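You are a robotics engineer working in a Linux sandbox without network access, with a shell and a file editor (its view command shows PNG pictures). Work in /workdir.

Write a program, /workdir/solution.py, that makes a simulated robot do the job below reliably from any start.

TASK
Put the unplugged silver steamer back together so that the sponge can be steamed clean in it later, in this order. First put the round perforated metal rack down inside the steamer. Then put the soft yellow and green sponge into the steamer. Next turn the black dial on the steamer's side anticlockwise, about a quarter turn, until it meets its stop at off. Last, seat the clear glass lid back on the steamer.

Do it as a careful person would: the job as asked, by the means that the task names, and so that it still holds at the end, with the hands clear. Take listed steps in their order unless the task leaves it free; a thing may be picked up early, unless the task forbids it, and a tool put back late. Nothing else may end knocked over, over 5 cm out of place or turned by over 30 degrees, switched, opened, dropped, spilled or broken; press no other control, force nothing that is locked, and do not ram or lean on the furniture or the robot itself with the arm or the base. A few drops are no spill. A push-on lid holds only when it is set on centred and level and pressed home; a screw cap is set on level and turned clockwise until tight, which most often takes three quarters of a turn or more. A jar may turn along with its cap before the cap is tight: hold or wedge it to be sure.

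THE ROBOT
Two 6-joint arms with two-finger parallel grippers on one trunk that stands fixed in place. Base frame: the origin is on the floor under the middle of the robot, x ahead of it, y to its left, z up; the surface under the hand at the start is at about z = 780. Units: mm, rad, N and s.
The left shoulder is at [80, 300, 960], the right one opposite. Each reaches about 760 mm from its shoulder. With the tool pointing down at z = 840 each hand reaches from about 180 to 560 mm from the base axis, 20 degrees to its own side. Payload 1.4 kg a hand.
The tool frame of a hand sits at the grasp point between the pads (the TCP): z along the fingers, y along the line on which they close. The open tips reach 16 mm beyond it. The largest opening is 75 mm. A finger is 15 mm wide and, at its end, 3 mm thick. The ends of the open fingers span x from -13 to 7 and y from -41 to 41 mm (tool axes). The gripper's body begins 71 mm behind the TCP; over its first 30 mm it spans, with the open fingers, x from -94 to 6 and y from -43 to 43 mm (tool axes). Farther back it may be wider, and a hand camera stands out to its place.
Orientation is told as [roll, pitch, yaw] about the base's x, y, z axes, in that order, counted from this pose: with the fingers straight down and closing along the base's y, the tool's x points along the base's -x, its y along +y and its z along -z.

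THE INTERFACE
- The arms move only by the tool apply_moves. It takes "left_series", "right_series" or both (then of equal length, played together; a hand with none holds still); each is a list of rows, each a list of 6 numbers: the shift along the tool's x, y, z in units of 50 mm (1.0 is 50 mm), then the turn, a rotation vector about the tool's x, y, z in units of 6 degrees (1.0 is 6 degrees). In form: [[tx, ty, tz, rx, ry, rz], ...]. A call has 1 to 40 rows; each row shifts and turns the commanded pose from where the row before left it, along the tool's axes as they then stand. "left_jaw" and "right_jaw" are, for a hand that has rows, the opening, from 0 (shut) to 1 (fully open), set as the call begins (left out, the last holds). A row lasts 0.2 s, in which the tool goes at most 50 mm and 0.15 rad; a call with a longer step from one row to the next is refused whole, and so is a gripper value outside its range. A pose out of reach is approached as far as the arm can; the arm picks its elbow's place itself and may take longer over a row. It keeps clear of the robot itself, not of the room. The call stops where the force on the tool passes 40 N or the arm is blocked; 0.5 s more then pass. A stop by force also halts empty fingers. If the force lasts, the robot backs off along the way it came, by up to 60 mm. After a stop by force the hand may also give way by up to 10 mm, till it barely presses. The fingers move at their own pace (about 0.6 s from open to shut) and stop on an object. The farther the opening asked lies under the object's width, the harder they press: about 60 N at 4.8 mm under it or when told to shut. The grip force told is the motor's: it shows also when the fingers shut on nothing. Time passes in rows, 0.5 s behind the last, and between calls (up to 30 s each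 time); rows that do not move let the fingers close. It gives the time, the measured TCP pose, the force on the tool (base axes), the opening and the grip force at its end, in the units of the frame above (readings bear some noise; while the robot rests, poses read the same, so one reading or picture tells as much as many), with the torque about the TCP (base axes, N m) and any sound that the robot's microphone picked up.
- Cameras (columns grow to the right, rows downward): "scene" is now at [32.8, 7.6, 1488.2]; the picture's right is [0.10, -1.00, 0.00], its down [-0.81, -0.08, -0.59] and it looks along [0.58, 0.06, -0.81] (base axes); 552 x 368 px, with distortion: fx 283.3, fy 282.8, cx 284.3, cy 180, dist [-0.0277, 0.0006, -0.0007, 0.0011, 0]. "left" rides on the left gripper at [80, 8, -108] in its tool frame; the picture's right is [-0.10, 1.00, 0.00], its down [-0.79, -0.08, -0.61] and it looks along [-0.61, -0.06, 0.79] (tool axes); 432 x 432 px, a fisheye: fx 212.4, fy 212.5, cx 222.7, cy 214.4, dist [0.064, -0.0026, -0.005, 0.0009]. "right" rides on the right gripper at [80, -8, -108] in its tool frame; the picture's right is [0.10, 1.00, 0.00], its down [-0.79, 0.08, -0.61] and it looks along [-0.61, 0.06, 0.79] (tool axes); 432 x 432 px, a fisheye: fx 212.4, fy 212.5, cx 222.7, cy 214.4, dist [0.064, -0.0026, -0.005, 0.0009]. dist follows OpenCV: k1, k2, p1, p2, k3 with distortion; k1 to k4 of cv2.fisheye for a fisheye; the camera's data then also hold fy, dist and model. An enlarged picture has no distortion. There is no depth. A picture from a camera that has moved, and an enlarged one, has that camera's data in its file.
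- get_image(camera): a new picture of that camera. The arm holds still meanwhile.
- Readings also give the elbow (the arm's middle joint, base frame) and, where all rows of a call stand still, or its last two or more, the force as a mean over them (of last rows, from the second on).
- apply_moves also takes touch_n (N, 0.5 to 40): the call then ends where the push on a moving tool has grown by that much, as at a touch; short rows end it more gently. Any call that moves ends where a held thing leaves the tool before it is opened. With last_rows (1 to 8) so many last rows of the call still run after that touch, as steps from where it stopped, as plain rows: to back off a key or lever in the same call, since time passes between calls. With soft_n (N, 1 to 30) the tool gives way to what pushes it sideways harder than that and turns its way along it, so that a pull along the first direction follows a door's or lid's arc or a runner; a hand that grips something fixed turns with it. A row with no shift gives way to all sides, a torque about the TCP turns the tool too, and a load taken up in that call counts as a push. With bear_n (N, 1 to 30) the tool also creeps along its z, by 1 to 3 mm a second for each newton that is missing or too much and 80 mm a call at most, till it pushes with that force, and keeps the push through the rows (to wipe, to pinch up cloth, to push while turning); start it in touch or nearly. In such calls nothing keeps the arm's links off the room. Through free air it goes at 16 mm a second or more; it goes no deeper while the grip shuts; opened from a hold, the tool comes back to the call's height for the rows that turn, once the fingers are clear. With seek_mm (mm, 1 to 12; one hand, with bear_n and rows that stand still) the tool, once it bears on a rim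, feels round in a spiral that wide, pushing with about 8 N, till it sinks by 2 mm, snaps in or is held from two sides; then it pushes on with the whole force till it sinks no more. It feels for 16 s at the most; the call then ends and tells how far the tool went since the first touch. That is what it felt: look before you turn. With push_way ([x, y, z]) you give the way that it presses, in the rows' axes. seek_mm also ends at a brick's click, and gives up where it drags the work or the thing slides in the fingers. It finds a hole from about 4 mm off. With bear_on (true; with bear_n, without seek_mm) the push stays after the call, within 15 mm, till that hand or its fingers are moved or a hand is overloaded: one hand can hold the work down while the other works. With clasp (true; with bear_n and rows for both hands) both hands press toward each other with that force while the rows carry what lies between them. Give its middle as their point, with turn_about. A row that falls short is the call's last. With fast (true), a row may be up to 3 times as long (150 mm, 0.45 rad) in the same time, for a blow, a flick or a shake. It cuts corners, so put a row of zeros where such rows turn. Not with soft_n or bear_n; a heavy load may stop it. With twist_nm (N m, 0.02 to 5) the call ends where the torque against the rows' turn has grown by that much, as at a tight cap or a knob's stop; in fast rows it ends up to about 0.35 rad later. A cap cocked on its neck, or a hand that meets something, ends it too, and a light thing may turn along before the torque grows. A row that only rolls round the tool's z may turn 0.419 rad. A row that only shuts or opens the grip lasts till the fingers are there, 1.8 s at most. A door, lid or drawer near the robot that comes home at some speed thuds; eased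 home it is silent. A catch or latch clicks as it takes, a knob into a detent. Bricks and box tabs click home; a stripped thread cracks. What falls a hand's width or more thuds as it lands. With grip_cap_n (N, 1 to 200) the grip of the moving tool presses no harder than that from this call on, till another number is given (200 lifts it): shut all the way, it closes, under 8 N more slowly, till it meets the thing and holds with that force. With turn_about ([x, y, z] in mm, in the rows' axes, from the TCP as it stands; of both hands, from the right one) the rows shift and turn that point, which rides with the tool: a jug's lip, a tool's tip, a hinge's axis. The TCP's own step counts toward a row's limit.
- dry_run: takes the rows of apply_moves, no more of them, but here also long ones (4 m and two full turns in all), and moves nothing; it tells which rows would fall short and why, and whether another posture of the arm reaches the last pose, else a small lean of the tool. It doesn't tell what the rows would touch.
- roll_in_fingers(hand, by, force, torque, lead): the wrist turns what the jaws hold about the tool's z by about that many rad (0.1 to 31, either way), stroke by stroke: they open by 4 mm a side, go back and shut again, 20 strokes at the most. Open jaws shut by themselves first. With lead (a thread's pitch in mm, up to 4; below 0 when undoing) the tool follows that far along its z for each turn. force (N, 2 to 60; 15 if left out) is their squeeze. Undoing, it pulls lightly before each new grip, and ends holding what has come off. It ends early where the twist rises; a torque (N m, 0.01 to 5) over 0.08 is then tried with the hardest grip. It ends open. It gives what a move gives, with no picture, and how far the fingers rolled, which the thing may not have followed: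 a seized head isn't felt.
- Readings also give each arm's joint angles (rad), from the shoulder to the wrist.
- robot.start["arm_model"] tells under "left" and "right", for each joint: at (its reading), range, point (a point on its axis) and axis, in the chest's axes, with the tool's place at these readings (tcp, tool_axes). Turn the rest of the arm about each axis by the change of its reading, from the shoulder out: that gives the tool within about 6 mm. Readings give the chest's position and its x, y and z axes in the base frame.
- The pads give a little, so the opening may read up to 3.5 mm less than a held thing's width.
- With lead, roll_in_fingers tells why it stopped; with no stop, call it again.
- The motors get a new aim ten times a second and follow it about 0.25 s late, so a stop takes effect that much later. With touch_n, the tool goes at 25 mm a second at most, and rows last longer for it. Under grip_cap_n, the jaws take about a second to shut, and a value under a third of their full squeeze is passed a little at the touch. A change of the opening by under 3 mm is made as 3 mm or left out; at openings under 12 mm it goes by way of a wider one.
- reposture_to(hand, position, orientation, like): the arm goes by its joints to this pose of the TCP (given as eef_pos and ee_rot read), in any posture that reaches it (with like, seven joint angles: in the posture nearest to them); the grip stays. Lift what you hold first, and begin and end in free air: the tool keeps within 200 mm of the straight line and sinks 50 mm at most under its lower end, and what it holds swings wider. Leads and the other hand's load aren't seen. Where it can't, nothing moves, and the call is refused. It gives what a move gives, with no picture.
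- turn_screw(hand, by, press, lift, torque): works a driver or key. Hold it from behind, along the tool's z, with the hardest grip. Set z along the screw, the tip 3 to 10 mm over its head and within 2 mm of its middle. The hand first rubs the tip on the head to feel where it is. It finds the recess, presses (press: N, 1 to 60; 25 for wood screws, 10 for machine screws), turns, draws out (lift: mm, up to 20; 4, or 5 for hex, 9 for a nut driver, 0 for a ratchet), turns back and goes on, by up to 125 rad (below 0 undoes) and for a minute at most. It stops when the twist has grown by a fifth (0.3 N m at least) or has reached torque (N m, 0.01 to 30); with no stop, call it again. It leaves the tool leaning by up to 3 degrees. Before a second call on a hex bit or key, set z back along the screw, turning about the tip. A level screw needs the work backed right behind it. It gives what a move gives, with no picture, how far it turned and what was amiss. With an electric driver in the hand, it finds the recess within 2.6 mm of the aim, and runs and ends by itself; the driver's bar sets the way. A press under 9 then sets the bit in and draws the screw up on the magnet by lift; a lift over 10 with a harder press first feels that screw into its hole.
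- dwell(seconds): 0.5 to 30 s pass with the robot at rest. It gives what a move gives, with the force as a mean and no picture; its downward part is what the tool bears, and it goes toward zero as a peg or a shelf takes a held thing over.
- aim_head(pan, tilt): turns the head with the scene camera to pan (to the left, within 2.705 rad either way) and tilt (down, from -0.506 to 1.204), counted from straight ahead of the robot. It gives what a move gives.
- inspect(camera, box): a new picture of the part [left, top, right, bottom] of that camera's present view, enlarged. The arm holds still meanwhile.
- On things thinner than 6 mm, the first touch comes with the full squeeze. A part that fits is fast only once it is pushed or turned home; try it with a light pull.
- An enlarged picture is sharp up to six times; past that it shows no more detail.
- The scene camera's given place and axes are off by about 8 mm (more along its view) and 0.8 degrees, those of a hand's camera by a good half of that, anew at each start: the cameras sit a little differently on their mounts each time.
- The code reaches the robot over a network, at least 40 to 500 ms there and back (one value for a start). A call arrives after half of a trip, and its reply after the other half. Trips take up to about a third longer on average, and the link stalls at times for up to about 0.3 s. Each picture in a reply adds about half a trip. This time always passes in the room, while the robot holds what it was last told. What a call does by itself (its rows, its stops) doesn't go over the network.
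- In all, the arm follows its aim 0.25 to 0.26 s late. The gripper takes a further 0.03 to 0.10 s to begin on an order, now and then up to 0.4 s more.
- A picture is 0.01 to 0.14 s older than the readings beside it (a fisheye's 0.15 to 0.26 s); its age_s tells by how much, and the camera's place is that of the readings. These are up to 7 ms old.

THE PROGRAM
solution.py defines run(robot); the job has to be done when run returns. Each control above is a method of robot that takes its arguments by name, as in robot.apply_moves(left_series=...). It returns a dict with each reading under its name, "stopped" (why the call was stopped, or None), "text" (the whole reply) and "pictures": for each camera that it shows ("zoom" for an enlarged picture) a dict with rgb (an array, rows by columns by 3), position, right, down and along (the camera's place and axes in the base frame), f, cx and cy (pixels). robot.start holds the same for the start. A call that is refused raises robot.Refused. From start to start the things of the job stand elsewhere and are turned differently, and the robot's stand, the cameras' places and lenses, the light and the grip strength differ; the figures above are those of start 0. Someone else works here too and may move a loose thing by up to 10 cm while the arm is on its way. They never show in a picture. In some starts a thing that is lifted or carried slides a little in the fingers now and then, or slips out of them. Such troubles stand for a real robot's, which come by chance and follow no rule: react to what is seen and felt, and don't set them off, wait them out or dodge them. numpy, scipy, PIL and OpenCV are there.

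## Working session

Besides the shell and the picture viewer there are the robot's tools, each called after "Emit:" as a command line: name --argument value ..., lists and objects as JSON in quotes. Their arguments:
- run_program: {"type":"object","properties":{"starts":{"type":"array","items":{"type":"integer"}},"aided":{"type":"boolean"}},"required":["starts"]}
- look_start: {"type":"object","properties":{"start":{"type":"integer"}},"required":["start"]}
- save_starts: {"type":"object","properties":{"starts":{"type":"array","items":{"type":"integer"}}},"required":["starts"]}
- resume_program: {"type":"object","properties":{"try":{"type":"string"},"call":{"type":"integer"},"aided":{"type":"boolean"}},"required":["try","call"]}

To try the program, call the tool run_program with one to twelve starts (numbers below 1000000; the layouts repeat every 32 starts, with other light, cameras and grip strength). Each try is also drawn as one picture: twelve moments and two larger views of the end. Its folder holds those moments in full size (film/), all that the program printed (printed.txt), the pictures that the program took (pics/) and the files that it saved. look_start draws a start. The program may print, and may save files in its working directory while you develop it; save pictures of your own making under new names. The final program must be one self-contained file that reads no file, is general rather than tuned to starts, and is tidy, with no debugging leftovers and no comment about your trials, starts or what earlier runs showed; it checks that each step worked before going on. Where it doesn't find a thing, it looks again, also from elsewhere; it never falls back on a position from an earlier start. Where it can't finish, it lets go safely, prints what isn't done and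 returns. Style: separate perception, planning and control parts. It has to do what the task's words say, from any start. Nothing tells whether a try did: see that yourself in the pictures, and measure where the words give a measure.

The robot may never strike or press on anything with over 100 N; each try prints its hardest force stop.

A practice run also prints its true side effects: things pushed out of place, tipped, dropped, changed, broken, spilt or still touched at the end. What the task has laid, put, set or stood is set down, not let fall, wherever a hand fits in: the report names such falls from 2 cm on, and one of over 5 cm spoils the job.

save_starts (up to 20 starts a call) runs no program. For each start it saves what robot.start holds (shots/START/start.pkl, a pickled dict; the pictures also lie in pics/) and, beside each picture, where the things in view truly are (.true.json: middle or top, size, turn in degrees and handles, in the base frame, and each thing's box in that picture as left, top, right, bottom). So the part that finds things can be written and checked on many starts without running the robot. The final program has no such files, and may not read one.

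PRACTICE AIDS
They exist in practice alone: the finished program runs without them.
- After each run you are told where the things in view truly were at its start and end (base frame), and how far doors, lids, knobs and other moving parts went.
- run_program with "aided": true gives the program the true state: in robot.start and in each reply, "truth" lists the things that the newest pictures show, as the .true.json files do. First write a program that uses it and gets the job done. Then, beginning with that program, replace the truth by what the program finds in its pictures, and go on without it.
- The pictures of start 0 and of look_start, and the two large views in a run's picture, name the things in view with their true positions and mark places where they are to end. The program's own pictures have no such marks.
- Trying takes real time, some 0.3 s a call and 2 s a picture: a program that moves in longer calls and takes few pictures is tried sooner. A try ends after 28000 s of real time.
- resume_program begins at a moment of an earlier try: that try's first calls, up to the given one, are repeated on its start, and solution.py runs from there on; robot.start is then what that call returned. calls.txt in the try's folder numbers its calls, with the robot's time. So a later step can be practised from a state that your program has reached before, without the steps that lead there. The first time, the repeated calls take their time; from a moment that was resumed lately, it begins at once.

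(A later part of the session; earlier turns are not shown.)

View /workdir/dev/v.png

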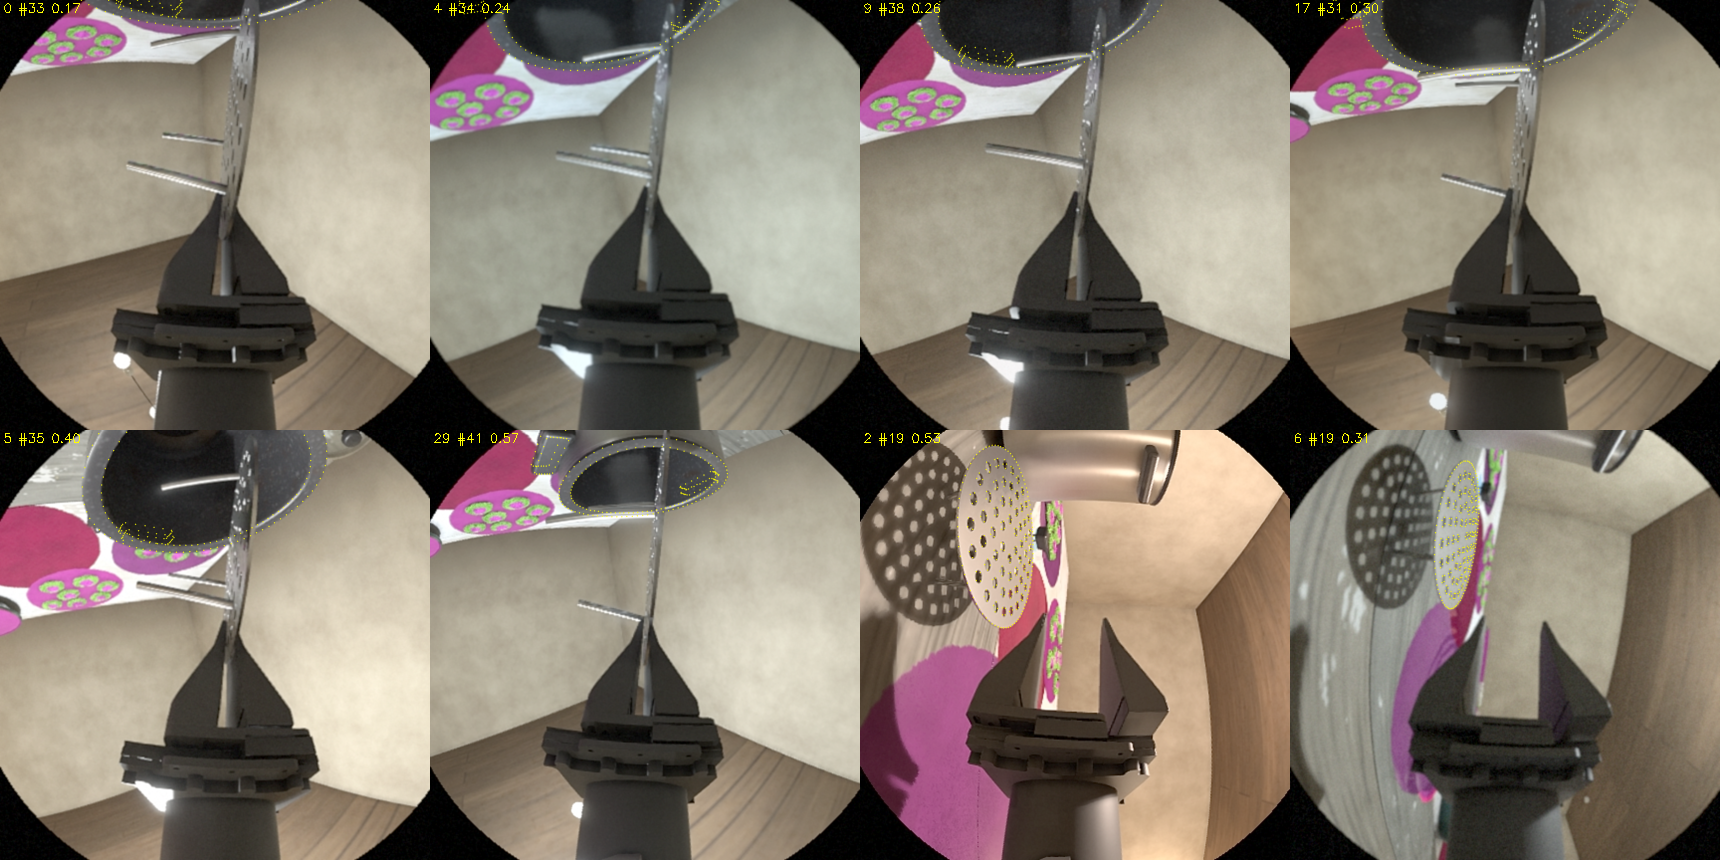

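```bash
cd /workdir; cat mk.sh; wc -l src/*.py; cat src/a_base.py src/b_see.py
```

```text
#!/bin/sh
cd /workdir/src; cat a_base.py b_see.py b_things.py c_plan.py c_steps.py d_hand.py e_job.py "$@" > ../solution.py; python -m pyflakes ../solution.py 2>/dev/null; python -c "import ast;ast.parse(open('../solution.py').read())"
  138 src/a_base.py
  156 src/b_see.py
  157 src/b_things.py
  226 src/c_plan.py
  159 src/c_steps.py
  234 src/d_hand.py
  443 src/e_job.py
   81 src/hooks.py
   32 src/x1.py
   16 src/x2.py
    9 src/x3.py
 1651 total
"""Puts the steamer together: rack in, sponge in, dial to off, lid on.

Lengths are in mm, angles in rad. A frame is a 4 x 4 pose; most functions also take stacks of them.
The frames of the things:
  steamer  middle of the rim, x out through the dial, z up
  dial     middle of the face that bears the bar, z outward, x to the right and y up as one faces it
  rack     middle of the plate's top, x toward a leg, z up
  sponge   middle, x along its length, z through the green face
  lid      middle of the rim's underside, z through the knob
"""
import math

import cv2
import numpy as np
from scipy.spatial.transform import Rotation

rad = math.radians
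X, Y, Z = np.eye(3)

TABLE_Z = 780.0
TRUNK_FRONT, TRUNK_TOP = 150.0, 900.0
RIM_HEIGHT, RIM_INNER, RIM_OUTER = 240.0, 90.0, 107.0
POT_DEPTH = 185.0
DIAL = np.array([[0, 0, 1, 115.0], [1, 0, 0, 0], [0, 1, 0, -188.0], [0, 0, 0, 1]])
DIAL_OFF = math.pi / 2
RACK_RADIUS, RACK_HEIGHT = 80.0, 60.0
SPONGE_HALF = np.array([45.0, 30.0, 16.0])
LID_RADIUS, LID_SKIRT, KNOB_HEIGHT = 107.0, 6.5, 55.0
RESTING_Z = {'steamer': TABLE_Z + RIM_HEIGHT, 'rack': TABLE_Z + RACK_HEIGHT,
             'sponge': TABLE_Z + SPONGE_HALF[2], 'lid': TABLE_Z}


class Trouble(Exception):
    """A step could not be done."""


# ---------------------------------------------------------------- geometry

def norm(v):
    return np.linalg.norm(v, axis=-1)


def unit(v):
    return np.asarray(v, float) / (norm(v)[..., None] + 1e-12)


def heading(angle):
    return np.stack([np.cos(angle), np.sin(angle), np.zeros_like(angle, float)], -1)


def azimuth(v):
    return np.arctan2(v[..., 1], v[..., 0])


def wrap(angle, period=2 * math.pi):
    return (angle + period / 2) % period - period / 2


def rotation(vector):
    return Rotation.from_rotvec(np.array(vector, float)).as_matrix()


def frame(position=(0, 0, 0), axes=np.eye(3)):
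    T = np.zeros(np.broadcast_shapes(np.shape(position)[:-1], np.shape(axes)[:-2]) + (4, 4))
    T[..., :3, :3], T[..., :3, 3], T[..., 3, 3] = axes, position, 1
    return T


def origin(T):
    return T[..., :3, 3]


def axis(T, index):
    return T[..., :3, index]


def tilt(T):
    return np.arccos(np.clip(T[..., 2, 2], -1, 1))


def place(T, points):
    return points @ np.swapaxes(T[..., :3, :3], -1, -2) + T[..., None, :3, 3]


def apart(A, B):
    """The level distance between two frames."""
    return norm(origin(A - B)[..., :2])


def moved(T, shift=(0, 0, 0), turn=(0, 0, 0)):
    """The frame shifted, and turned about its own origin, both in base axes."""
    return frame(origin(T) + shift, rotation(turn) @ T[..., :3, :3])


def turn_between(A, B):
    return Rotation.from_matrix(B[..., :3, :3] @ np.swapaxes(A[..., :3, :3], -1, -2)).as_rotvec()


def spin(angle):
    return frame(axes=rotation(np.multiply.outer(angle, Z)))


def turns_about_z(period, count):
    return spin(period * (np.arange(count) - count // 2) / count)


def tool_axes(bearing, dip, roll=0.0):
    """Fingers along a bearing, dipping below level; at roll 0 the hand camera hangs underneath."""
    z = heading(bearing) * math.cos(dip) - Z * math.sin(dip)
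    y = heading(bearing + math.pi / 2)
    return np.c_[np.cross(y, z), y, z] @ rotation(Z * roll)


def columns(*parts):
    return np.column_stack(parts)


def outside(value, low, high):
    return value - np.clip(value, low, high)


def search(score, start, spread, rounds=12, count=200):
    """Climbs a batched score by the cross-entropy method; returns the best parameters and their score."""
    random = np.random.default_rng(0)
    mean, scale = np.array(start, float), np.array(spread, float)
    best, shape = mean, np.eye(len(mean))
    for _ in range(rounds):
        steps = random.standard_normal((count, len(mean))) @ np.linalg.cholesky(shape).T
        trials = np.vstack([best, mean, mean + steps * scale])
        values = score(trials)
        order = np.argsort(-values)
        best, value = trials[order[0]], values[order[0]]
        elite = trials[order[:count // 8]]
        offsets = (elite - mean) / np.maximum(scale, 1e-9)
        shape = 0.3 * shape + 0.7 * offsets.T @ offsets / len(elite) + 1e-9 * np.eye(len(mean))
        mean = elite.mean(0)
    return best, float(value)


# ---------------------------------------------------------------- perception

class View:
    """A picture with its camera, and maps of its edges."""

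    def __init__(self, picture, correction=np.eye(4)):
        self.data = picture
        self.camera = correction @ frame(picture['position'], np.c_[picture['right'], picture['down'], picture['along']])
        self.colour = np.asarray(picture['rgb'], np.float32) / 255
        self.brightness = self.colour.mean(2)
        red, green, blue = np.moveaxis(cv2.GaussianBlur(self.colour, (0, 0), 1.0), 2, 0)
        total = red + green + blue + 0.03
        self.spongy = np.clip(np.minimum(green - blue, 2 * green - 1.3 * red) / total, 0, 0.2) * 5
        self.pale = np.minimum(np.minimum(red, green), blue) ** 0.5
        self.edges, self.fields = self.find_edges(), {}

    def project(self, points):
        x, y, z = np.moveaxis((points - origin(self.camera)) @ self.camera[:3, :3], -1, 0)
        lens, k = self.data.get('model'), self.data.get('dist')
        if lens == 'fisheye':
            r = np.hypot(x, y) + 1e-9
            angle = np.minimum(np.arctan2(r, z), 1.6)
            scale = angle * np.polyval([*k[::-1], 1], angle ** 2) / r
            x, y = x * scale, y * scale
        else:
            x, y = x / np.maximum(z, 1), y / np.maximum(z, 1)
            if k is not None:
                r2 = np.minimum(x * x + y * y, 4)
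                scale = np.polyval([k[4], k[1], k[0], 1], r2) + 2 * (k[2] * y + k[3] * x)
                x, y = x * scale + k[3] * r2, y * scale + k[2] * r2
        f = self.data['f']
        return np.stack([self.data['cx'] + f * x, self.data['cy'] + self.data.get('fy', f) * y], -1).astype(np.float32)

    def sample(self, image, points):
        pixels = self.project(points)
        return cv2.remap(image, pixels[..., 0], pixels[..., 1], cv2.INTER_LINEAR)

    def contrast(self, image, frames, inside, around):
        """For each frame: how much higher an image reads at some of its points than at others."""
        return self.sample(image, place(frames, inside)).mean(-1) - self.sample(image, place(frames, around)).mean(-1)

    def pixels_per_mm(self, point):
        return self.data['f'] / norm(point - origin(self.camera))

    def find_edges(self):
        """Thin edges, each as the doubled angle of its normal, weighted by how far it stands out of the grain."""
        image = cv2.GaussianBlur(np.sqrt(self.colour + 0.01), (0, 0), 0.9)
        gx, gy = cv2.Sobel(image, -1, 1, 0) / 8, cv2.Sobel(image, -1, 0, 1) / 8
        doubled = ((gx + 1j * gy) ** 2).mean(2)
        strength = np.sqrt(np.abs(doubled))
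        gradient = np.sqrt(doubled) * 3e4
        thin = cv2.Canny(gradient.real.astype(np.int16), gradient.imag.astype(np.int16), 1, 1, L2gradient=True) > 0
        grain = 3 * np.median(strength[self.brightness > 0.02]) + 0.002
        doubled *= thin / (strength ** 2 + grain ** 2)
        return np.dstack([doubled.real, doubled.imag]).astype(np.float32)

    def on_edges(self, pixels, normals, blur):
        """About 1 where the picture has an edge through a pixel and square to its normal, about 0 elsewhere."""
        if blur not in self.fields:
            near, around = (cv2.GaussianBlur(self.edges, (0, 0), width) for width in (blur, 3 * blur + 3))
            self.fields[blur] = (near - around) * (3.4 * blur)
        field = cv2.remap(self.fields[blur], pixels[..., 0], pixels[..., 1], cv2.INTER_LINEAR)
        x, y = np.moveaxis(normals, -1, 0)
        return np.clip(field[..., 0] * (x * x - y * y) + field[..., 1] * 2 * x * y, -0.3, 1)

    def trace(self, frames, outline):
        """For each frame and each stroke of an outline: its pixel, its normal in the picture, whether it shows."""
        start, end = (self.project(place(frames, outline[:, i])) for i in (0, 1))
        eye = ((origin(self.camera) - origin(frames))[:, None] @ frames[:, :3, :3])[:, 0]
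        shows = eye @ outline[:, 2].T >= (outline[:, 0] * outline[:, 2]).sum(1)
        return start, (unit(end - start)[..., ::-1] * [1, -1]).astype(np.float32), shows

    def support(self, frames, outline, blur):
        """For each frame: the share of the outline's visible strokes that lie on edges."""
        pixels, normals, shows = self.trace(frames, outline)
        return (self.on_edges(pixels, normals, blur) * shows).sum(-1) / np.maximum(shows.sum(-1), 1)


def strokes(points, directions):
    """An outline: short strokes along the edges of a thing, each as its two ends and the side it is seen from."""
    return np.stack([points, points + 0.5 * unit(directions), 0 * points], 1)


def seen_from(side, outline):
    return np.stack(np.broadcast_arrays(outline[:, 0], outline[:, 1], side), 1)


def seen_from_inside(outline):
    return seen_from(-unit(outline[:, 0] * [1, 1, 0]), outline)


def ring(radius, height=0.0, count=72, centre=(0, 0, 0), phase=0.0, bulge=0.0):
    """A ring about z; it may bulge toward four corners, as the rims of the steamer and of its lid do."""
    def at(angles):
        return heading(angles) * (radius - bulge * np.cos(4 * angles))[:, None] + Z * height + centre
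    angles = np.arange(count) * 2 * math.pi / count + phase
    return strokes(at(angles), at(angles + 0.01) - at(angles - 0.01))


def segment(a, b, count=8):
    return strokes(np.linspace(a, b, count), np.subtract(b, a))


def rectangle(half_x, half_y, centre, rounding=0.0, count=8):
    x, y = X * half_x, Y * half_y
    sides = [(y * side, x - X * rounding) for side in (-1, 1)] + [(x * side, y - Y * rounding) for side in (-1, 1)]
    return np.vstack([segment(centre + middle - half, centre + middle + half, count) for middle, half in sides])


def disc(radius, height=0.0, count=40):
    """Points spread evenly over a disc."""
    index = np.arange(count)
    return heading(index * 2.4) * radius * np.sqrt((index[:, None] + 0.5) / count) + Z * height


def peaks(view, frames, scores, spacing, count):
    """The best frames that lie at least so many pixels from each other."""
    pixels, scores, best = view.project(origin(frames)), scores.copy(), []
    for _ in range(count):
        index = np.argmax(scores)
        best.append(frames[index])
        scores[norm(pixels - pixels[index]) < spacing] = -np.inf
    return best


def fit(view, outline, guess, reach, depth, turn, cue=None, blurs=(4.0, 2.8, 2.0, 1.3), count=500):
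    """Draws an outline onto the picture's edges from many starts at once; returns the best frame and its support.

    The starts lie around the guess: within reach across the line of sight, depth along it, turn about its own axes.
    """
    sight = unit(origin(guess) - origin(view.camera))
    across = unit(np.cross(sight, axis(view.camera, 1)))
    shifts = np.array([across * reach, np.cross(sight, across) * reach, sight * depth])

    def frames(x):
        return moved(guess, x[..., :3] @ shifts, (x[..., 3:] * turn) @ guess[:3, :3].T)

    points = place(guess, outline[:, 0])[:, None]
    lens = view.project(points + np.eye(3)) - view.project(points)
    x = np.random.default_rng(0).uniform(-1, 1, (count, 6))
    for blur in blurs:
        for _ in range(4):
            T = frames(x)
            pixels, normals, shows = view.trace(T, outline)
            behind, ahead = (np.maximum(view.on_edges(pixels + side * blur * normals, normals, blur), 0) * shows
                             for side in (-0.5, 0.5))
            way = normals[..., :1] * lens[..., 0] + normals[..., 1:] * lens[..., 1]
            lever = place(T, outline[:, 0]) - origin(T)[:, None]
            J = np.dstack([way @ shifts.T, np.cross(lever, way) @ guess[:3, :3] * turn])
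            stiffness = (J.transpose(0, 2, 1) * (ahead + behind)[:, None] / 2) @ J + 6 * np.eye(6)
            pull = (blur * (ahead - behind)[:, None] @ J)[:, 0] - 3 * x
            x = np.clip(x + np.linalg.solve(stiffness, pull[..., None])[..., 0], -2, 2)
        scores = view.support(frames(x), outline, blur) - 0.004 * norm(x) ** 2
        x = x[np.argsort(-scores if cue is None else -scores - cue(view, frames(x)))[:len(x) // 3 + 4]]
    return frames(x[0]), float(view.support(frames(x[:1]), outline, blurs[-1])[0])
```

```bash
cd /workdir; cat src/b_things.py src/c_plan.py
```

```text
def sponge_outline():
    """The far edges of the green top, and on the near sides the seam under the green and the lower edge."""
    parts = []
    for out, along, reach, half in ((X, Y, 46.5, 24), (-X, Y, 46.5, 24), (Y, X, 31.5, 39), (-Y, X, 31.5, 39)):
        for side, middle in ((-out, out * 1.5 + Z * 15.7), (out, Z * 10.4), (out, -out * 0.7 - Z * 14.5)):
            middle = middle + out * reach
            parts.append(seen_from(side, segment(middle - along * half, middle + along * half, 10)))
    return np.vstack(parts)


RACK_EDGE = ring(RACK_RADIUS, count=90)
HOLE_CENTRES = np.vstack([heading(np.arange(count) * 2 * math.pi / count - rad(17.2)) * radius
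                          for count, radius in ((6, 18), (12, 34), (18, 50), (24, 66))])
RACK_HOLES = np.vstack([ring(4, count=4, centre=centre, phase=i) for i, centre in enumerate(HOLE_CENTRES)])
STEAMER_RIM = np.vstack([ring(107.7, -0.6, bulge=1.5), ring(93.1, -1.7, bulge=1.5)])
STEAMER_HANDLES = np.vstack([seen_from(Y * side + Z * 0.6, rectangle(half, 11, np.array([0, reach * side, height]), 3, 6))
                             for side in (-1, 1) for half, reach, height in ((34.5, 119.5, -30), (36.5, 123, -43))])
FINGER_OUTLINE_OFFSET = np.array([1.2, -0.8, -3.3])
LID_RIM = np.vstack([ring(106.6, 13, bulge=1.5), ring(94.2, 16.7, phase=0.04, bulge=1.5),
                     seen_from_inside(ring(87, 6.5, 48, bulge=1.5))])
LID_OUTLINE = np.vstack([LID_RIM, ring(22, 56, 36)])
DIAL_OUTLINE = np.vstack([ring(35.5, -13, 60), ring(15.5, count=30), rectangle(16.2, 4.6, Z * 10, 1.5),
                          *(segment([7, y, 10], [16, y, 10], 10) for y in (-1.2, 1.2))])


def dark_inside(view, frames):
    return -view.contrast(view.pale, frames, disc(80), ring(101, count=24)[:, 0])


def pale_plate(view, frames):
    return view.contrast(view.pale, frames, disc(76), ring(92, count=24)[:, 0])


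def dark_knob(view, frames):
    return -view.contrast(view.pale, frames, disc(17, 56, 12), ring(36, 56, 16)[:, 0])


def white_pointer(view, frames):
    stripe = np.linspace([8, 0, 10], [15, 0, 10], 4)
    return view.contrast(view.pale, frames, stripe, np.vstack([stripe + 3 * Y, stripe - 3 * Y]))


def sponge_colour(view, frames):
    return 0.5 * view.contrast(view.spongy, frames, disc(1, count=24) * [44, 28, 0] + Z * 15, ring(68, 5, 16)[:, 0])


class Shape:
    """How a thing looks: a coarse outline to find it by, a fine one to measure it by, and a cue of its shades.

    The fine outline repeats with the period; the coarse one is tried at so many turns within it.
    """

    def __init__(self, coarse, fine, cue, period, turns=1):
        self.coarse, self.fine, self.cue, self.period, self.turns = coarse, fine, cue, period, turns

    def candidates(self, view, height, count=3):
        """The likeliest places of the thing anywhere on the table."""
        x, y = np.meshgrid(np.arange(150.0, 800, 6), np.arange(-600.0, 600, 6))
        frames = frame(np.c_[x.ravel(), y.ravel(), np.full(x.size, height)])
        likely = frames[np.argsort(-self.cue(view, frames))[:1500], None]
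        likely = (likely @ turns_about_z(self.period, self.turns)).reshape(-1, 4, 4)
        return peaks(view, likely, view.support(likely, self.coarse, 1.6) + self.cue(view, likely), 15, count)

    def measure(self, view, guess, reach, lean, depth=14.0, turned=False):
        """The thing's frame near a guess and its support; with turned, the guess says nothing of its turn."""
        starts = guess @ turns_about_z(self.period, self.turns if turned else 1)
        T = max((fit(view, self.coarse, T, reach, depth, [lean, lean, 0.15], count=300) for T in starts), key=lambda found: found[1])[0]
        if turned:
            frames = T @ turns_about_z(self.period, round(self.period / rad(1.5)))
            T = frames[np.argmax(view.support(frames, self.fine, 2.0))]
        return fit(view, self.fine, T, 2.0, depth / 2, [lean / 2, lean / 2, 0.06], None, (2.8, 2.0, 1.3), 60)


SHAPES = {'steamer': Shape(STEAMER_RIM, np.vstack([STEAMER_RIM, STEAMER_HANDLES]), dark_inside, math.pi, 6),
          'rack': Shape(RACK_EDGE, np.vstack([RACK_EDGE, RACK_HOLES]), pale_plate, math.pi / 3),
          'sponge': Shape(sponge_outline(), sponge_outline(), sponge_colour, math.pi, 10),
          'lid': Shape(LID_OUTLINE, LID_OUTLINE, dark_knob, math.pi / 2, 3),
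          'dial': Shape(DIAL_OUTLINE, DIAL_OUTLINE, None, math.pi),
          'held lid': Shape(LID_RIM, LID_RIM, None, math.pi / 2, 3)}


def finger_outline(opening):
    edges = (((7, 2.2, 14), (7, 7.4, -14), 10), ((7, 11.3, -22), (7, 23, -52), 10),
             ((-9.1, 0, 14), (-27.7, 0, -12), 6), ((7, 0.3, 15.8), (7, 2.2, 15.8), 2))
    return np.vstack([segment((a + Y * opening / 2) * [1, side, 1], (b + Y * opening / 2) * [1, side, 1], count)
                      for side in (-1, 1) for a, b, count in edges])


def mount_error(view, tool, opening):
    """The shift, in tool axes, from where a hand camera is said to sit to where its own fingers show it to be."""
    seen, support = fit(view, finger_outline(opening), tool, 6.0, 6.0, 0.0)
    return FINGER_OUTLINE_OFFSET - origin(np.linalg.inv(tool) @ seen), support


def levelling(camera, rack):
    """The correction of the scene camera that makes the rack, as it was seen, stand level on the table."""
    turn = rotation(np.cross(axis(rack, 2), Z))
    sight = turn @ (origin(rack) - origin(camera))
    way = unit(sight) - Z
    shift = way * (RESTING_Z['rack'] - origin(camera)[2] - sight[2]) / way[2]
    return frame(origin(camera) + shift, turn) @ frame(-origin(camera))


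def upright(T, height):
    return frame(origin(T) * [1, 1, 0] + Z * height, rotation(Z * azimuth(axis(T, 0))))


def legs_shown(view, rack):
    """How well a view from the side shows legs where the rack's frame has them."""
    legs = np.vstack([segment(out * 56 - Z * 12, out * 47 - Z * 52, 14) for out in heading(np.arange(3) * 2 * math.pi / 3)])
    across = unit(np.cross(origin(rack) - origin(view.camera), Z))
    shifts = np.arange(-7.0, 7.1, 0.5)[:, None] * across
    return float(np.max(sum(view.support(moved(rack, shifts + across * side), legs, 1.5) for side in (-2.2, 2.2))) / 2)


def rack_inside(view, steamer):
    """The rack's frame in the steamer, at any lean that it can rest at, found by its holes; and its support."""
    middle = origin(steamer) - Z * (POT_DEPTH - RACK_HEIGHT - 2)
    scale, shade = view.pixels_per_mm(middle), np.log(view.brightness + 0.02)
    spots = np.tanh(12 * (cv2.GaussianBlur(shade, (0, 0), 5.5 * scale) - cv2.GaussianBlur(shade, (0, 0), 2.4 * scale)))

    def on_holes(view, frames):
        return view.sample(spots, place(frames, HOLE_CENTRES)).mean(-1)

    leans = [heading(way) * lean for lean in np.radians(np.arange(0, 57, 7))
             for way in np.linspace(0, 2 * math.pi, 1 + int(45 * lean), endpoint=False)]
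    span = np.arange(-21, 22, 3.5)
    shifts = np.array([[x, y, 0] for x in span for y in span])
    starts = []
    for lean in leans:
        near = shifts[norm(shifts) < 9 + 18 * norm(lean)]
        frames = (frame(middle + near, rotation(lean))[:, None] @ turns_about_z(math.pi / 3, 15)).reshape(-1, 4, 4)
        scores = on_holes(view, frames)
        starts.append((scores.max(), frames[np.argmax(scores)]))
    starts.sort(key=lambda start: -start[0])
    fits = [fit(view, SHAPES['rack'].fine, T, 3.0, 10.0, [0.08, 0.08, 0.05], on_holes, (2.0, 1.3, 1.3), 60) for _, T in starts[:8]]
    return max(fits, key=lambda fit: fit[1])


def sponge_inside(view, steamer):
    """How much of the sponge's colour shows on the rack in the steamer, in areas of the sponge's face."""
    plate = steamer @ frame(-Z * (POT_DEPTH - RACK_HEIGHT - SPONGE_HALF[2]))
    share = (view.sample(view.spongy, place(plate[None], disc(85, count=600))) > 0.4).mean()
    return float(share * math.pi * 85 ** 2 / (4 * SPONGE_HALF[0] * SPONGE_HALF[1]))


def dial_turn(view, dial):
    """The turn of the dial's pointer anticlockwise from level, judged against the zero mark; and its support."""
    fits = [fit(view, DIAL_OUTLINE, dial @ spin(turn), 40.0, 20.0, [0.14, 0.14, 0.14], white_pointer)
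            for turn in np.radians(range(-15, 106, 15))]
    bar, support = max(fits, key=lambda found: found[1] + white_pointer(view, found[0][None])[0])
    turns = azimuth(axis(np.linalg.inv(dial) @ bar, 0)) + np.radians(range(-9, 10))
    zero = np.array([0, 27.7, -13])
    digit, beside = zero + ring(1, count=12)[:, 0] * [1.4, 2.3, 0], zero + np.outer([-3.2, 0, 3.2], X)
    return turns[np.argmax(view.contrast(view.pale, bar @ spin(-turns), digit, beside))], support

# ---------------------------------------------------------------- planning

def corner(a, b):
    """Signed distance to the region where both signed distances are negative."""
    return np.hypot(np.maximum(a, 0), np.maximum(b, 0)) + np.minimum(np.maximum(a, b), 0)


def distance_to(name, thing, points):
    x, y, z = np.moveaxis((points - origin(thing)) @ thing[:3, :3], -1, 0)
    r = np.hypot(x, y)
    if name == 'steamer':
        wall = corner(np.maximum(r - RIM_OUTER + np.minimum(-0.03 * z, 4), RIM_INNER + 0.04 * z - r), z)
        return np.minimum(wall, corner(corner(np.abs(np.abs(y) - 118) - 17, np.abs(x) - 38), np.abs(z + 38) - 10))
    if name == 'dial':
        return corner(r - 17, np.abs(z + 3) - 13)
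    if name == 'sponge':
        return corner(corner(np.abs(x) - SPONGE_HALF[0], np.abs(y) - SPONGE_HALF[1]), np.abs(z) - SPONGE_HALF[2])
    if name == 'rack':
        return corner(r - RACK_RADIUS, z)
    return np.minimum(corner(r - LID_RADIUS, z - 38 + 24 * (r / LID_RADIUS) ** 2), corner(r - 22, z - 63))


def limb_distance(points, start, end):
    limb, offset = (end - start)[:, None], points - start[:, None]
    share = np.clip((offset * limb).sum(-1) / (limb * limb).sum(-1), 0, 1)[..., None]
    return norm(offset - share * limb)


def hand_spheres(opening, side):
    """Spheres (x, y, z, radius) that cover the fingers, the gripper and its camera, in the tool frame."""
    spheres = [[-44, 0, z, 31] for z in (-110, -130, -150)] + [[-82, 0, -104, 14], [-44, 0, -170, 38]]
    spheres += [[x, side * 6, -128, 8] for x in range(-5, 75, 12)] + [[88, side * 8, -128, 21]]
    finger_edges = (((6, 1.5, 13), (6, 5, -15)), ((6, 9, -26), (6, 25, -58)), ((-6, 1.5, 13), (-30, 5, -12)),
                    ((-45, 9, -24), (-90, 25, -59)), ((6, 25, -66), (-90, 25, -66)))
    for sign in (-1, 1):
        for a, b in finger_edges:
            spheres += [[x, sign * (y + opening / 2), z, 2] for x, y, z in np.linspace(a, b, 4)]
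        spheres += [[x, sign * 39, z, 4] for x in (2, -21, -44, -67, -90) for z in (-75, -92)]
        spheres += [[x, sign * 14, z, 4] for x in (2, -90) for z in (-75, -92)]
    spheres = np.array(spheres, float)
    spheres[:, 3] += 4 + 0.04 * norm(spheres[:, :3])
    return spheres


def load_spheres(name, hold):
    """Spheres that cover a thing held at the given frame within the tool frame."""
    around = heading(np.arange(24) * math.pi / 12)
    if name == 'rack':
        legs = around[::8]
        points = np.vstack([around * RACK_RADIUS, legs * 52 - Z * 30, legs * 46 - Z * 57])
    elif name == 'lid':
        points = around * LID_RADIUS
    else:
        points = np.array([[x, y, z] for x in (-1, 0, 1) for y in (-1, 1) for z in (-1, 1)]) * SPONGE_HALF
    return np.c_[place(hold, points), np.full(len(points), 4.5)]


class Arm:
    """Kinematics of one arm. Its bias takes a pose as the motors read it to the pose that the cameras see."""

    JOINTS = [0, 1, 3, 4, 5, 6]

    def __init__(self, start, name):
        model, chest = start['arm_model'][name], np.array(start['chest position'])
        at, point, span, axes = (np.array(model[key], float)[self.JOINTS] for key in ('at', 'point', 'range', 'axis'))
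        self.side = 1 if name == 'left' else -1
        self.at, self.points = at, point + chest
        self.crosses = [np.cross(np.eye(3), unit(a)) for a in axes]
        self.end = frame(model['tcp'] + chest, Rotation.from_matrix(np.array(model['tool_axes']).T).as_matrix())
        self.hard_limits, self.limits = span.T + [[0.01], [-0.01]], span.T + [[0.08], [-0.08]]
        self.hard_limits[0, 2], self.limits[0, 2] = 0.27, 0.45
        self.forget_bias()

    def forget_bias(self):
        self.bias_shift, self.bias_turn = np.zeros(3), np.zeros(3)

    def biased(self, reading):
        return moved(reading, self.bias_shift, self.bias_turn)

    def set_bias(self, reading, seen):
        self.bias_shift, self.bias_turn = origin(seen) - origin(reading), turn_between(reading, seen)

    def chain(self, q):
        """Tool frames, as they would be read, and joint places for a stack of postures."""
        R, t, joints = np.tile(np.eye(3), (len(q), 1, 1)), np.zeros((len(q), 3)), []
        for i, K in enumerate(self.crosses):
            joints.append(R @ self.points[i] + t)
            angle = (q[:, i] - self.at[i])[:, None, None]
            R = R @ (np.eye(3) + np.sin(angle) * K + (1 - np.cos(angle)) * (K @ K))
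            t = joints[-1] - R @ self.points[i]
        return frame(t, R) @ self.end, np.stack(joints, 1)

    def tool(self, q):
        return self.biased(self.chain(q[None])[0][0])

    def body(self, q, spheres):
        """Tool frames; centres and radii of spheres that cover the hand and the arm; their distance to the robot."""
        reading, joints = self.chain(q)
        shoulder, elbow, wrist, knuckle = np.moveaxis(joints[:, 1:5], 1, 0)
        forearm = [wrist + (elbow - wrist) * share for share in np.linspace(0, 1, 6)]
        limbs = np.stack([knuckle, (knuckle + wrist) / 2, *forearm], 1)
        own = np.concatenate([place(reading, spheres[:, :3]), limbs], 1)
        distance = corner(own[..., 0] - TRUNK_FRONT, own[..., 2] - TRUNK_TOP)
        distance[:, :-6] = np.minimum(distance[:, :-6], limb_distance(own[:, :-6], shoulder, elbow) - 65)
        T = self.biased(reading)
        points = np.concatenate([place(T, spheres[:, :3]), limbs + self.bias_shift], 1)
        return T, points, np.r_[spheres[:, 3], 45, 45, [52] * 6], distance

    def bearing(self, point):
        return azimuth(point - self.points[0])

    def seeds(self, point, count=12, roll=0.0, spread=2.0):
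        """Postures to start a search from: toward a point, with the tool rolled by about so much."""
        swing, last = -self.side * self.bearing(point), -self.side * roll
        return np.random.default_rng(0).uniform([swing - 0.3, 0.2, 0.5, 0.0, 0.9, last - spread],
                                                [swing + 0.3, 1.0, 1.6, 1.2, 2.2, last + spread], (count, 6))

    def solve(self, residual, seeds, rounds=40):
        """Least squares over the joints from several seeds at once; returns the postures and misfits, best first."""
        low, high = self.limits
        q = np.clip(np.atleast_2d(seeds), low, high)
        damping, r = np.full(len(q), 300.0), residual(q)
        for _ in range(rounds):
            nudged = residual((q[:, None] + 1e-4 * np.eye(6)).reshape(-1, 6)).reshape(len(q), 6, -1)
            J = (nudged - r[:, None]) / 1e-4
            slope = (J @ r[..., None])[..., 0]
            free = ~(((q <= low) & (slope > 0)) | ((q >= high) & (slope < 0)))
            J = J * free[..., None]
            normal = J @ J.transpose(0, 2, 1) + damping[:, None, None] * np.eye(6)
            step = -np.linalg.solve(normal, (slope * free)[..., None])[..., 0]
            trial = np.clip(q + step * np.minimum(1, 0.4 / (np.abs(step).max(1, keepdims=True) + 1e-9)), low, high)
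            trial_r = residual(trial)
            better = norm(trial_r) < norm(r)
            q[better], r[better] = trial[better], trial_r[better]
            damping = np.clip(np.where(better, damping / 3, damping * 5), 1e-2, 1e9)
            if np.abs(step).max() < 2e-4:
                break
        order = np.argsort(norm(r))
        return q[order], norm(r)[order]


def pose_goal(target, stiffness=100.0):
    """Residuals that draw the tool to a frame; the stiffness weighs turns against shifts."""
    return lambda T: columns(origin(T) - origin(target), stiffness * (T - target)[:, :3, :3].reshape(-1, 9))


class Planner:
    """Finds postures and paths for one arm, with a given opening and load, among given things."""

    def __init__(self, arm, things, opening, load=None, without=None, margin=0.0):
        self.arm, self.margin = arm, margin
        self.things = {name: thing for name, thing in things.items() if name != without}
        self.spheres = hand_spheres(opening, arm.side)
        if load is not None:
            self.spheres = np.vstack([self.spheres, load_spheres(*load)])

    def gaps(self, q):
        """Tool frames, and how far each sphere of the arm is from the nearest thing."""
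        T, points, radii, distance = self.arm.body(q, self.spheres)
        distance = np.minimum(distance, points[..., 2] - TABLE_Z - np.clip(0.1 * norm(points - origin(T)[:, None]) - 7, -5, 10))
        for name, thing in self.things.items():
            distance = np.minimum(distance, distance_to(name, thing, points))
        return T, distance - radii - self.margin

    def posture(self, goal, seeds, near=None):
        """The posture that best meets a goal and keeps clear; and its misfit."""
        def residual(q):
            T, gaps = self.gaps(q)
            return columns(goal(T), 2 * np.minimum(gaps, 0), 20 * (q - (q if near is None else near)))

        if np.ndim(seeds) == 2:
            seeds = np.vstack([seeds, self.arm.solve(lambda q: goal(self.arm.biased(self.arm.chain(q)[0])), seeds, 8)[0]])
        postures, misfits = self.arm.solve(residual, seeds)
        return postures[0], float(misfits[0])

    def track(self, goals, q):
        """Postures that meet one goal after another, each near the one before; and the worst misfit."""
        path, worst = [], 0.0
        for goal in goals:
            q, misfit = self.posture(goal, q, near=q)
            path.append(q)
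            worst = max(worst, misfit)
        return path, worst

    def line(self, q, shift, stiffness=60.0):
        """Postures that shift the tool along a straight line; and the worst misfit."""
        start, count = self.arm.tool(q), math.ceil(norm(shift) / 20)
        return self.track([pose_goal(moved(start, shift * (i + 1) / count), stiffness) for i in range(count)], q)

    def route(self, start, end, berth=40.0):
        """A path through free air: the straight one in joint space, bent where it passes too near to something."""
        share = np.linspace(0, 1, 21)[1:, None]

        def paths(bends):
            bent = np.sin(math.pi * share) * bends[:, None, :6] + np.sin(2 * math.pi * share) * bends[:, None, 6:]
            return np.clip(start + share * (end - start) + bent, *self.arm.hard_limits)

        def score(bends):
            gaps = self.gaps(paths(bends).reshape(-1, 6))[1].min(1).reshape(len(bends), -1)
            crowding = np.maximum(berth - gaps, 0) ** 2 + 20 * np.maximum(8 - gaps, 0) ** 2
            return -crowding.mean(1) - 400 * norm(bends) ** 2

        bends = np.zeros(12)
        if score(bends[None])[0] < -10:
            bends = search(score, bends, [0.25] * 6 + [0.12] * 6, rounds=12, count=64)[0]
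        return list(paths(bends[None])[0])


def plan_rest(arm):
    """A posture swung out to the side, clear of the work and of the scene camera's view."""
    bearing = arm.side * rad(62)
    target = frame(arm.points[0] * [1, 1, 0] + heading(bearing) * 370 + Z * 1010, tool_axes(bearing, rad(60)))
    return Planner(arm, {}, 75).posture(pose_goal(target), arm.seeds(origin(target), 4))[0]


def plan_look(planner, point, eye):
    """A posture from which the hand camera, as near to the given eye as it gets, sees a point past the fingers."""
    side = planner.arm.side
    lens, gaze = np.array([[80.0, 8.0 * side, -108.0]]), unit([-0.35, -0.04 * side, 0.94])

    def goal(T):
        camera = place(T, lens)[:, 0]
        return columns(0.25 * (camera - eye), 70 * (T[:, :3, :3] @ gaze - unit(point - camera)))
    return planner.posture(goal, planner.arm.seeds(point))
```

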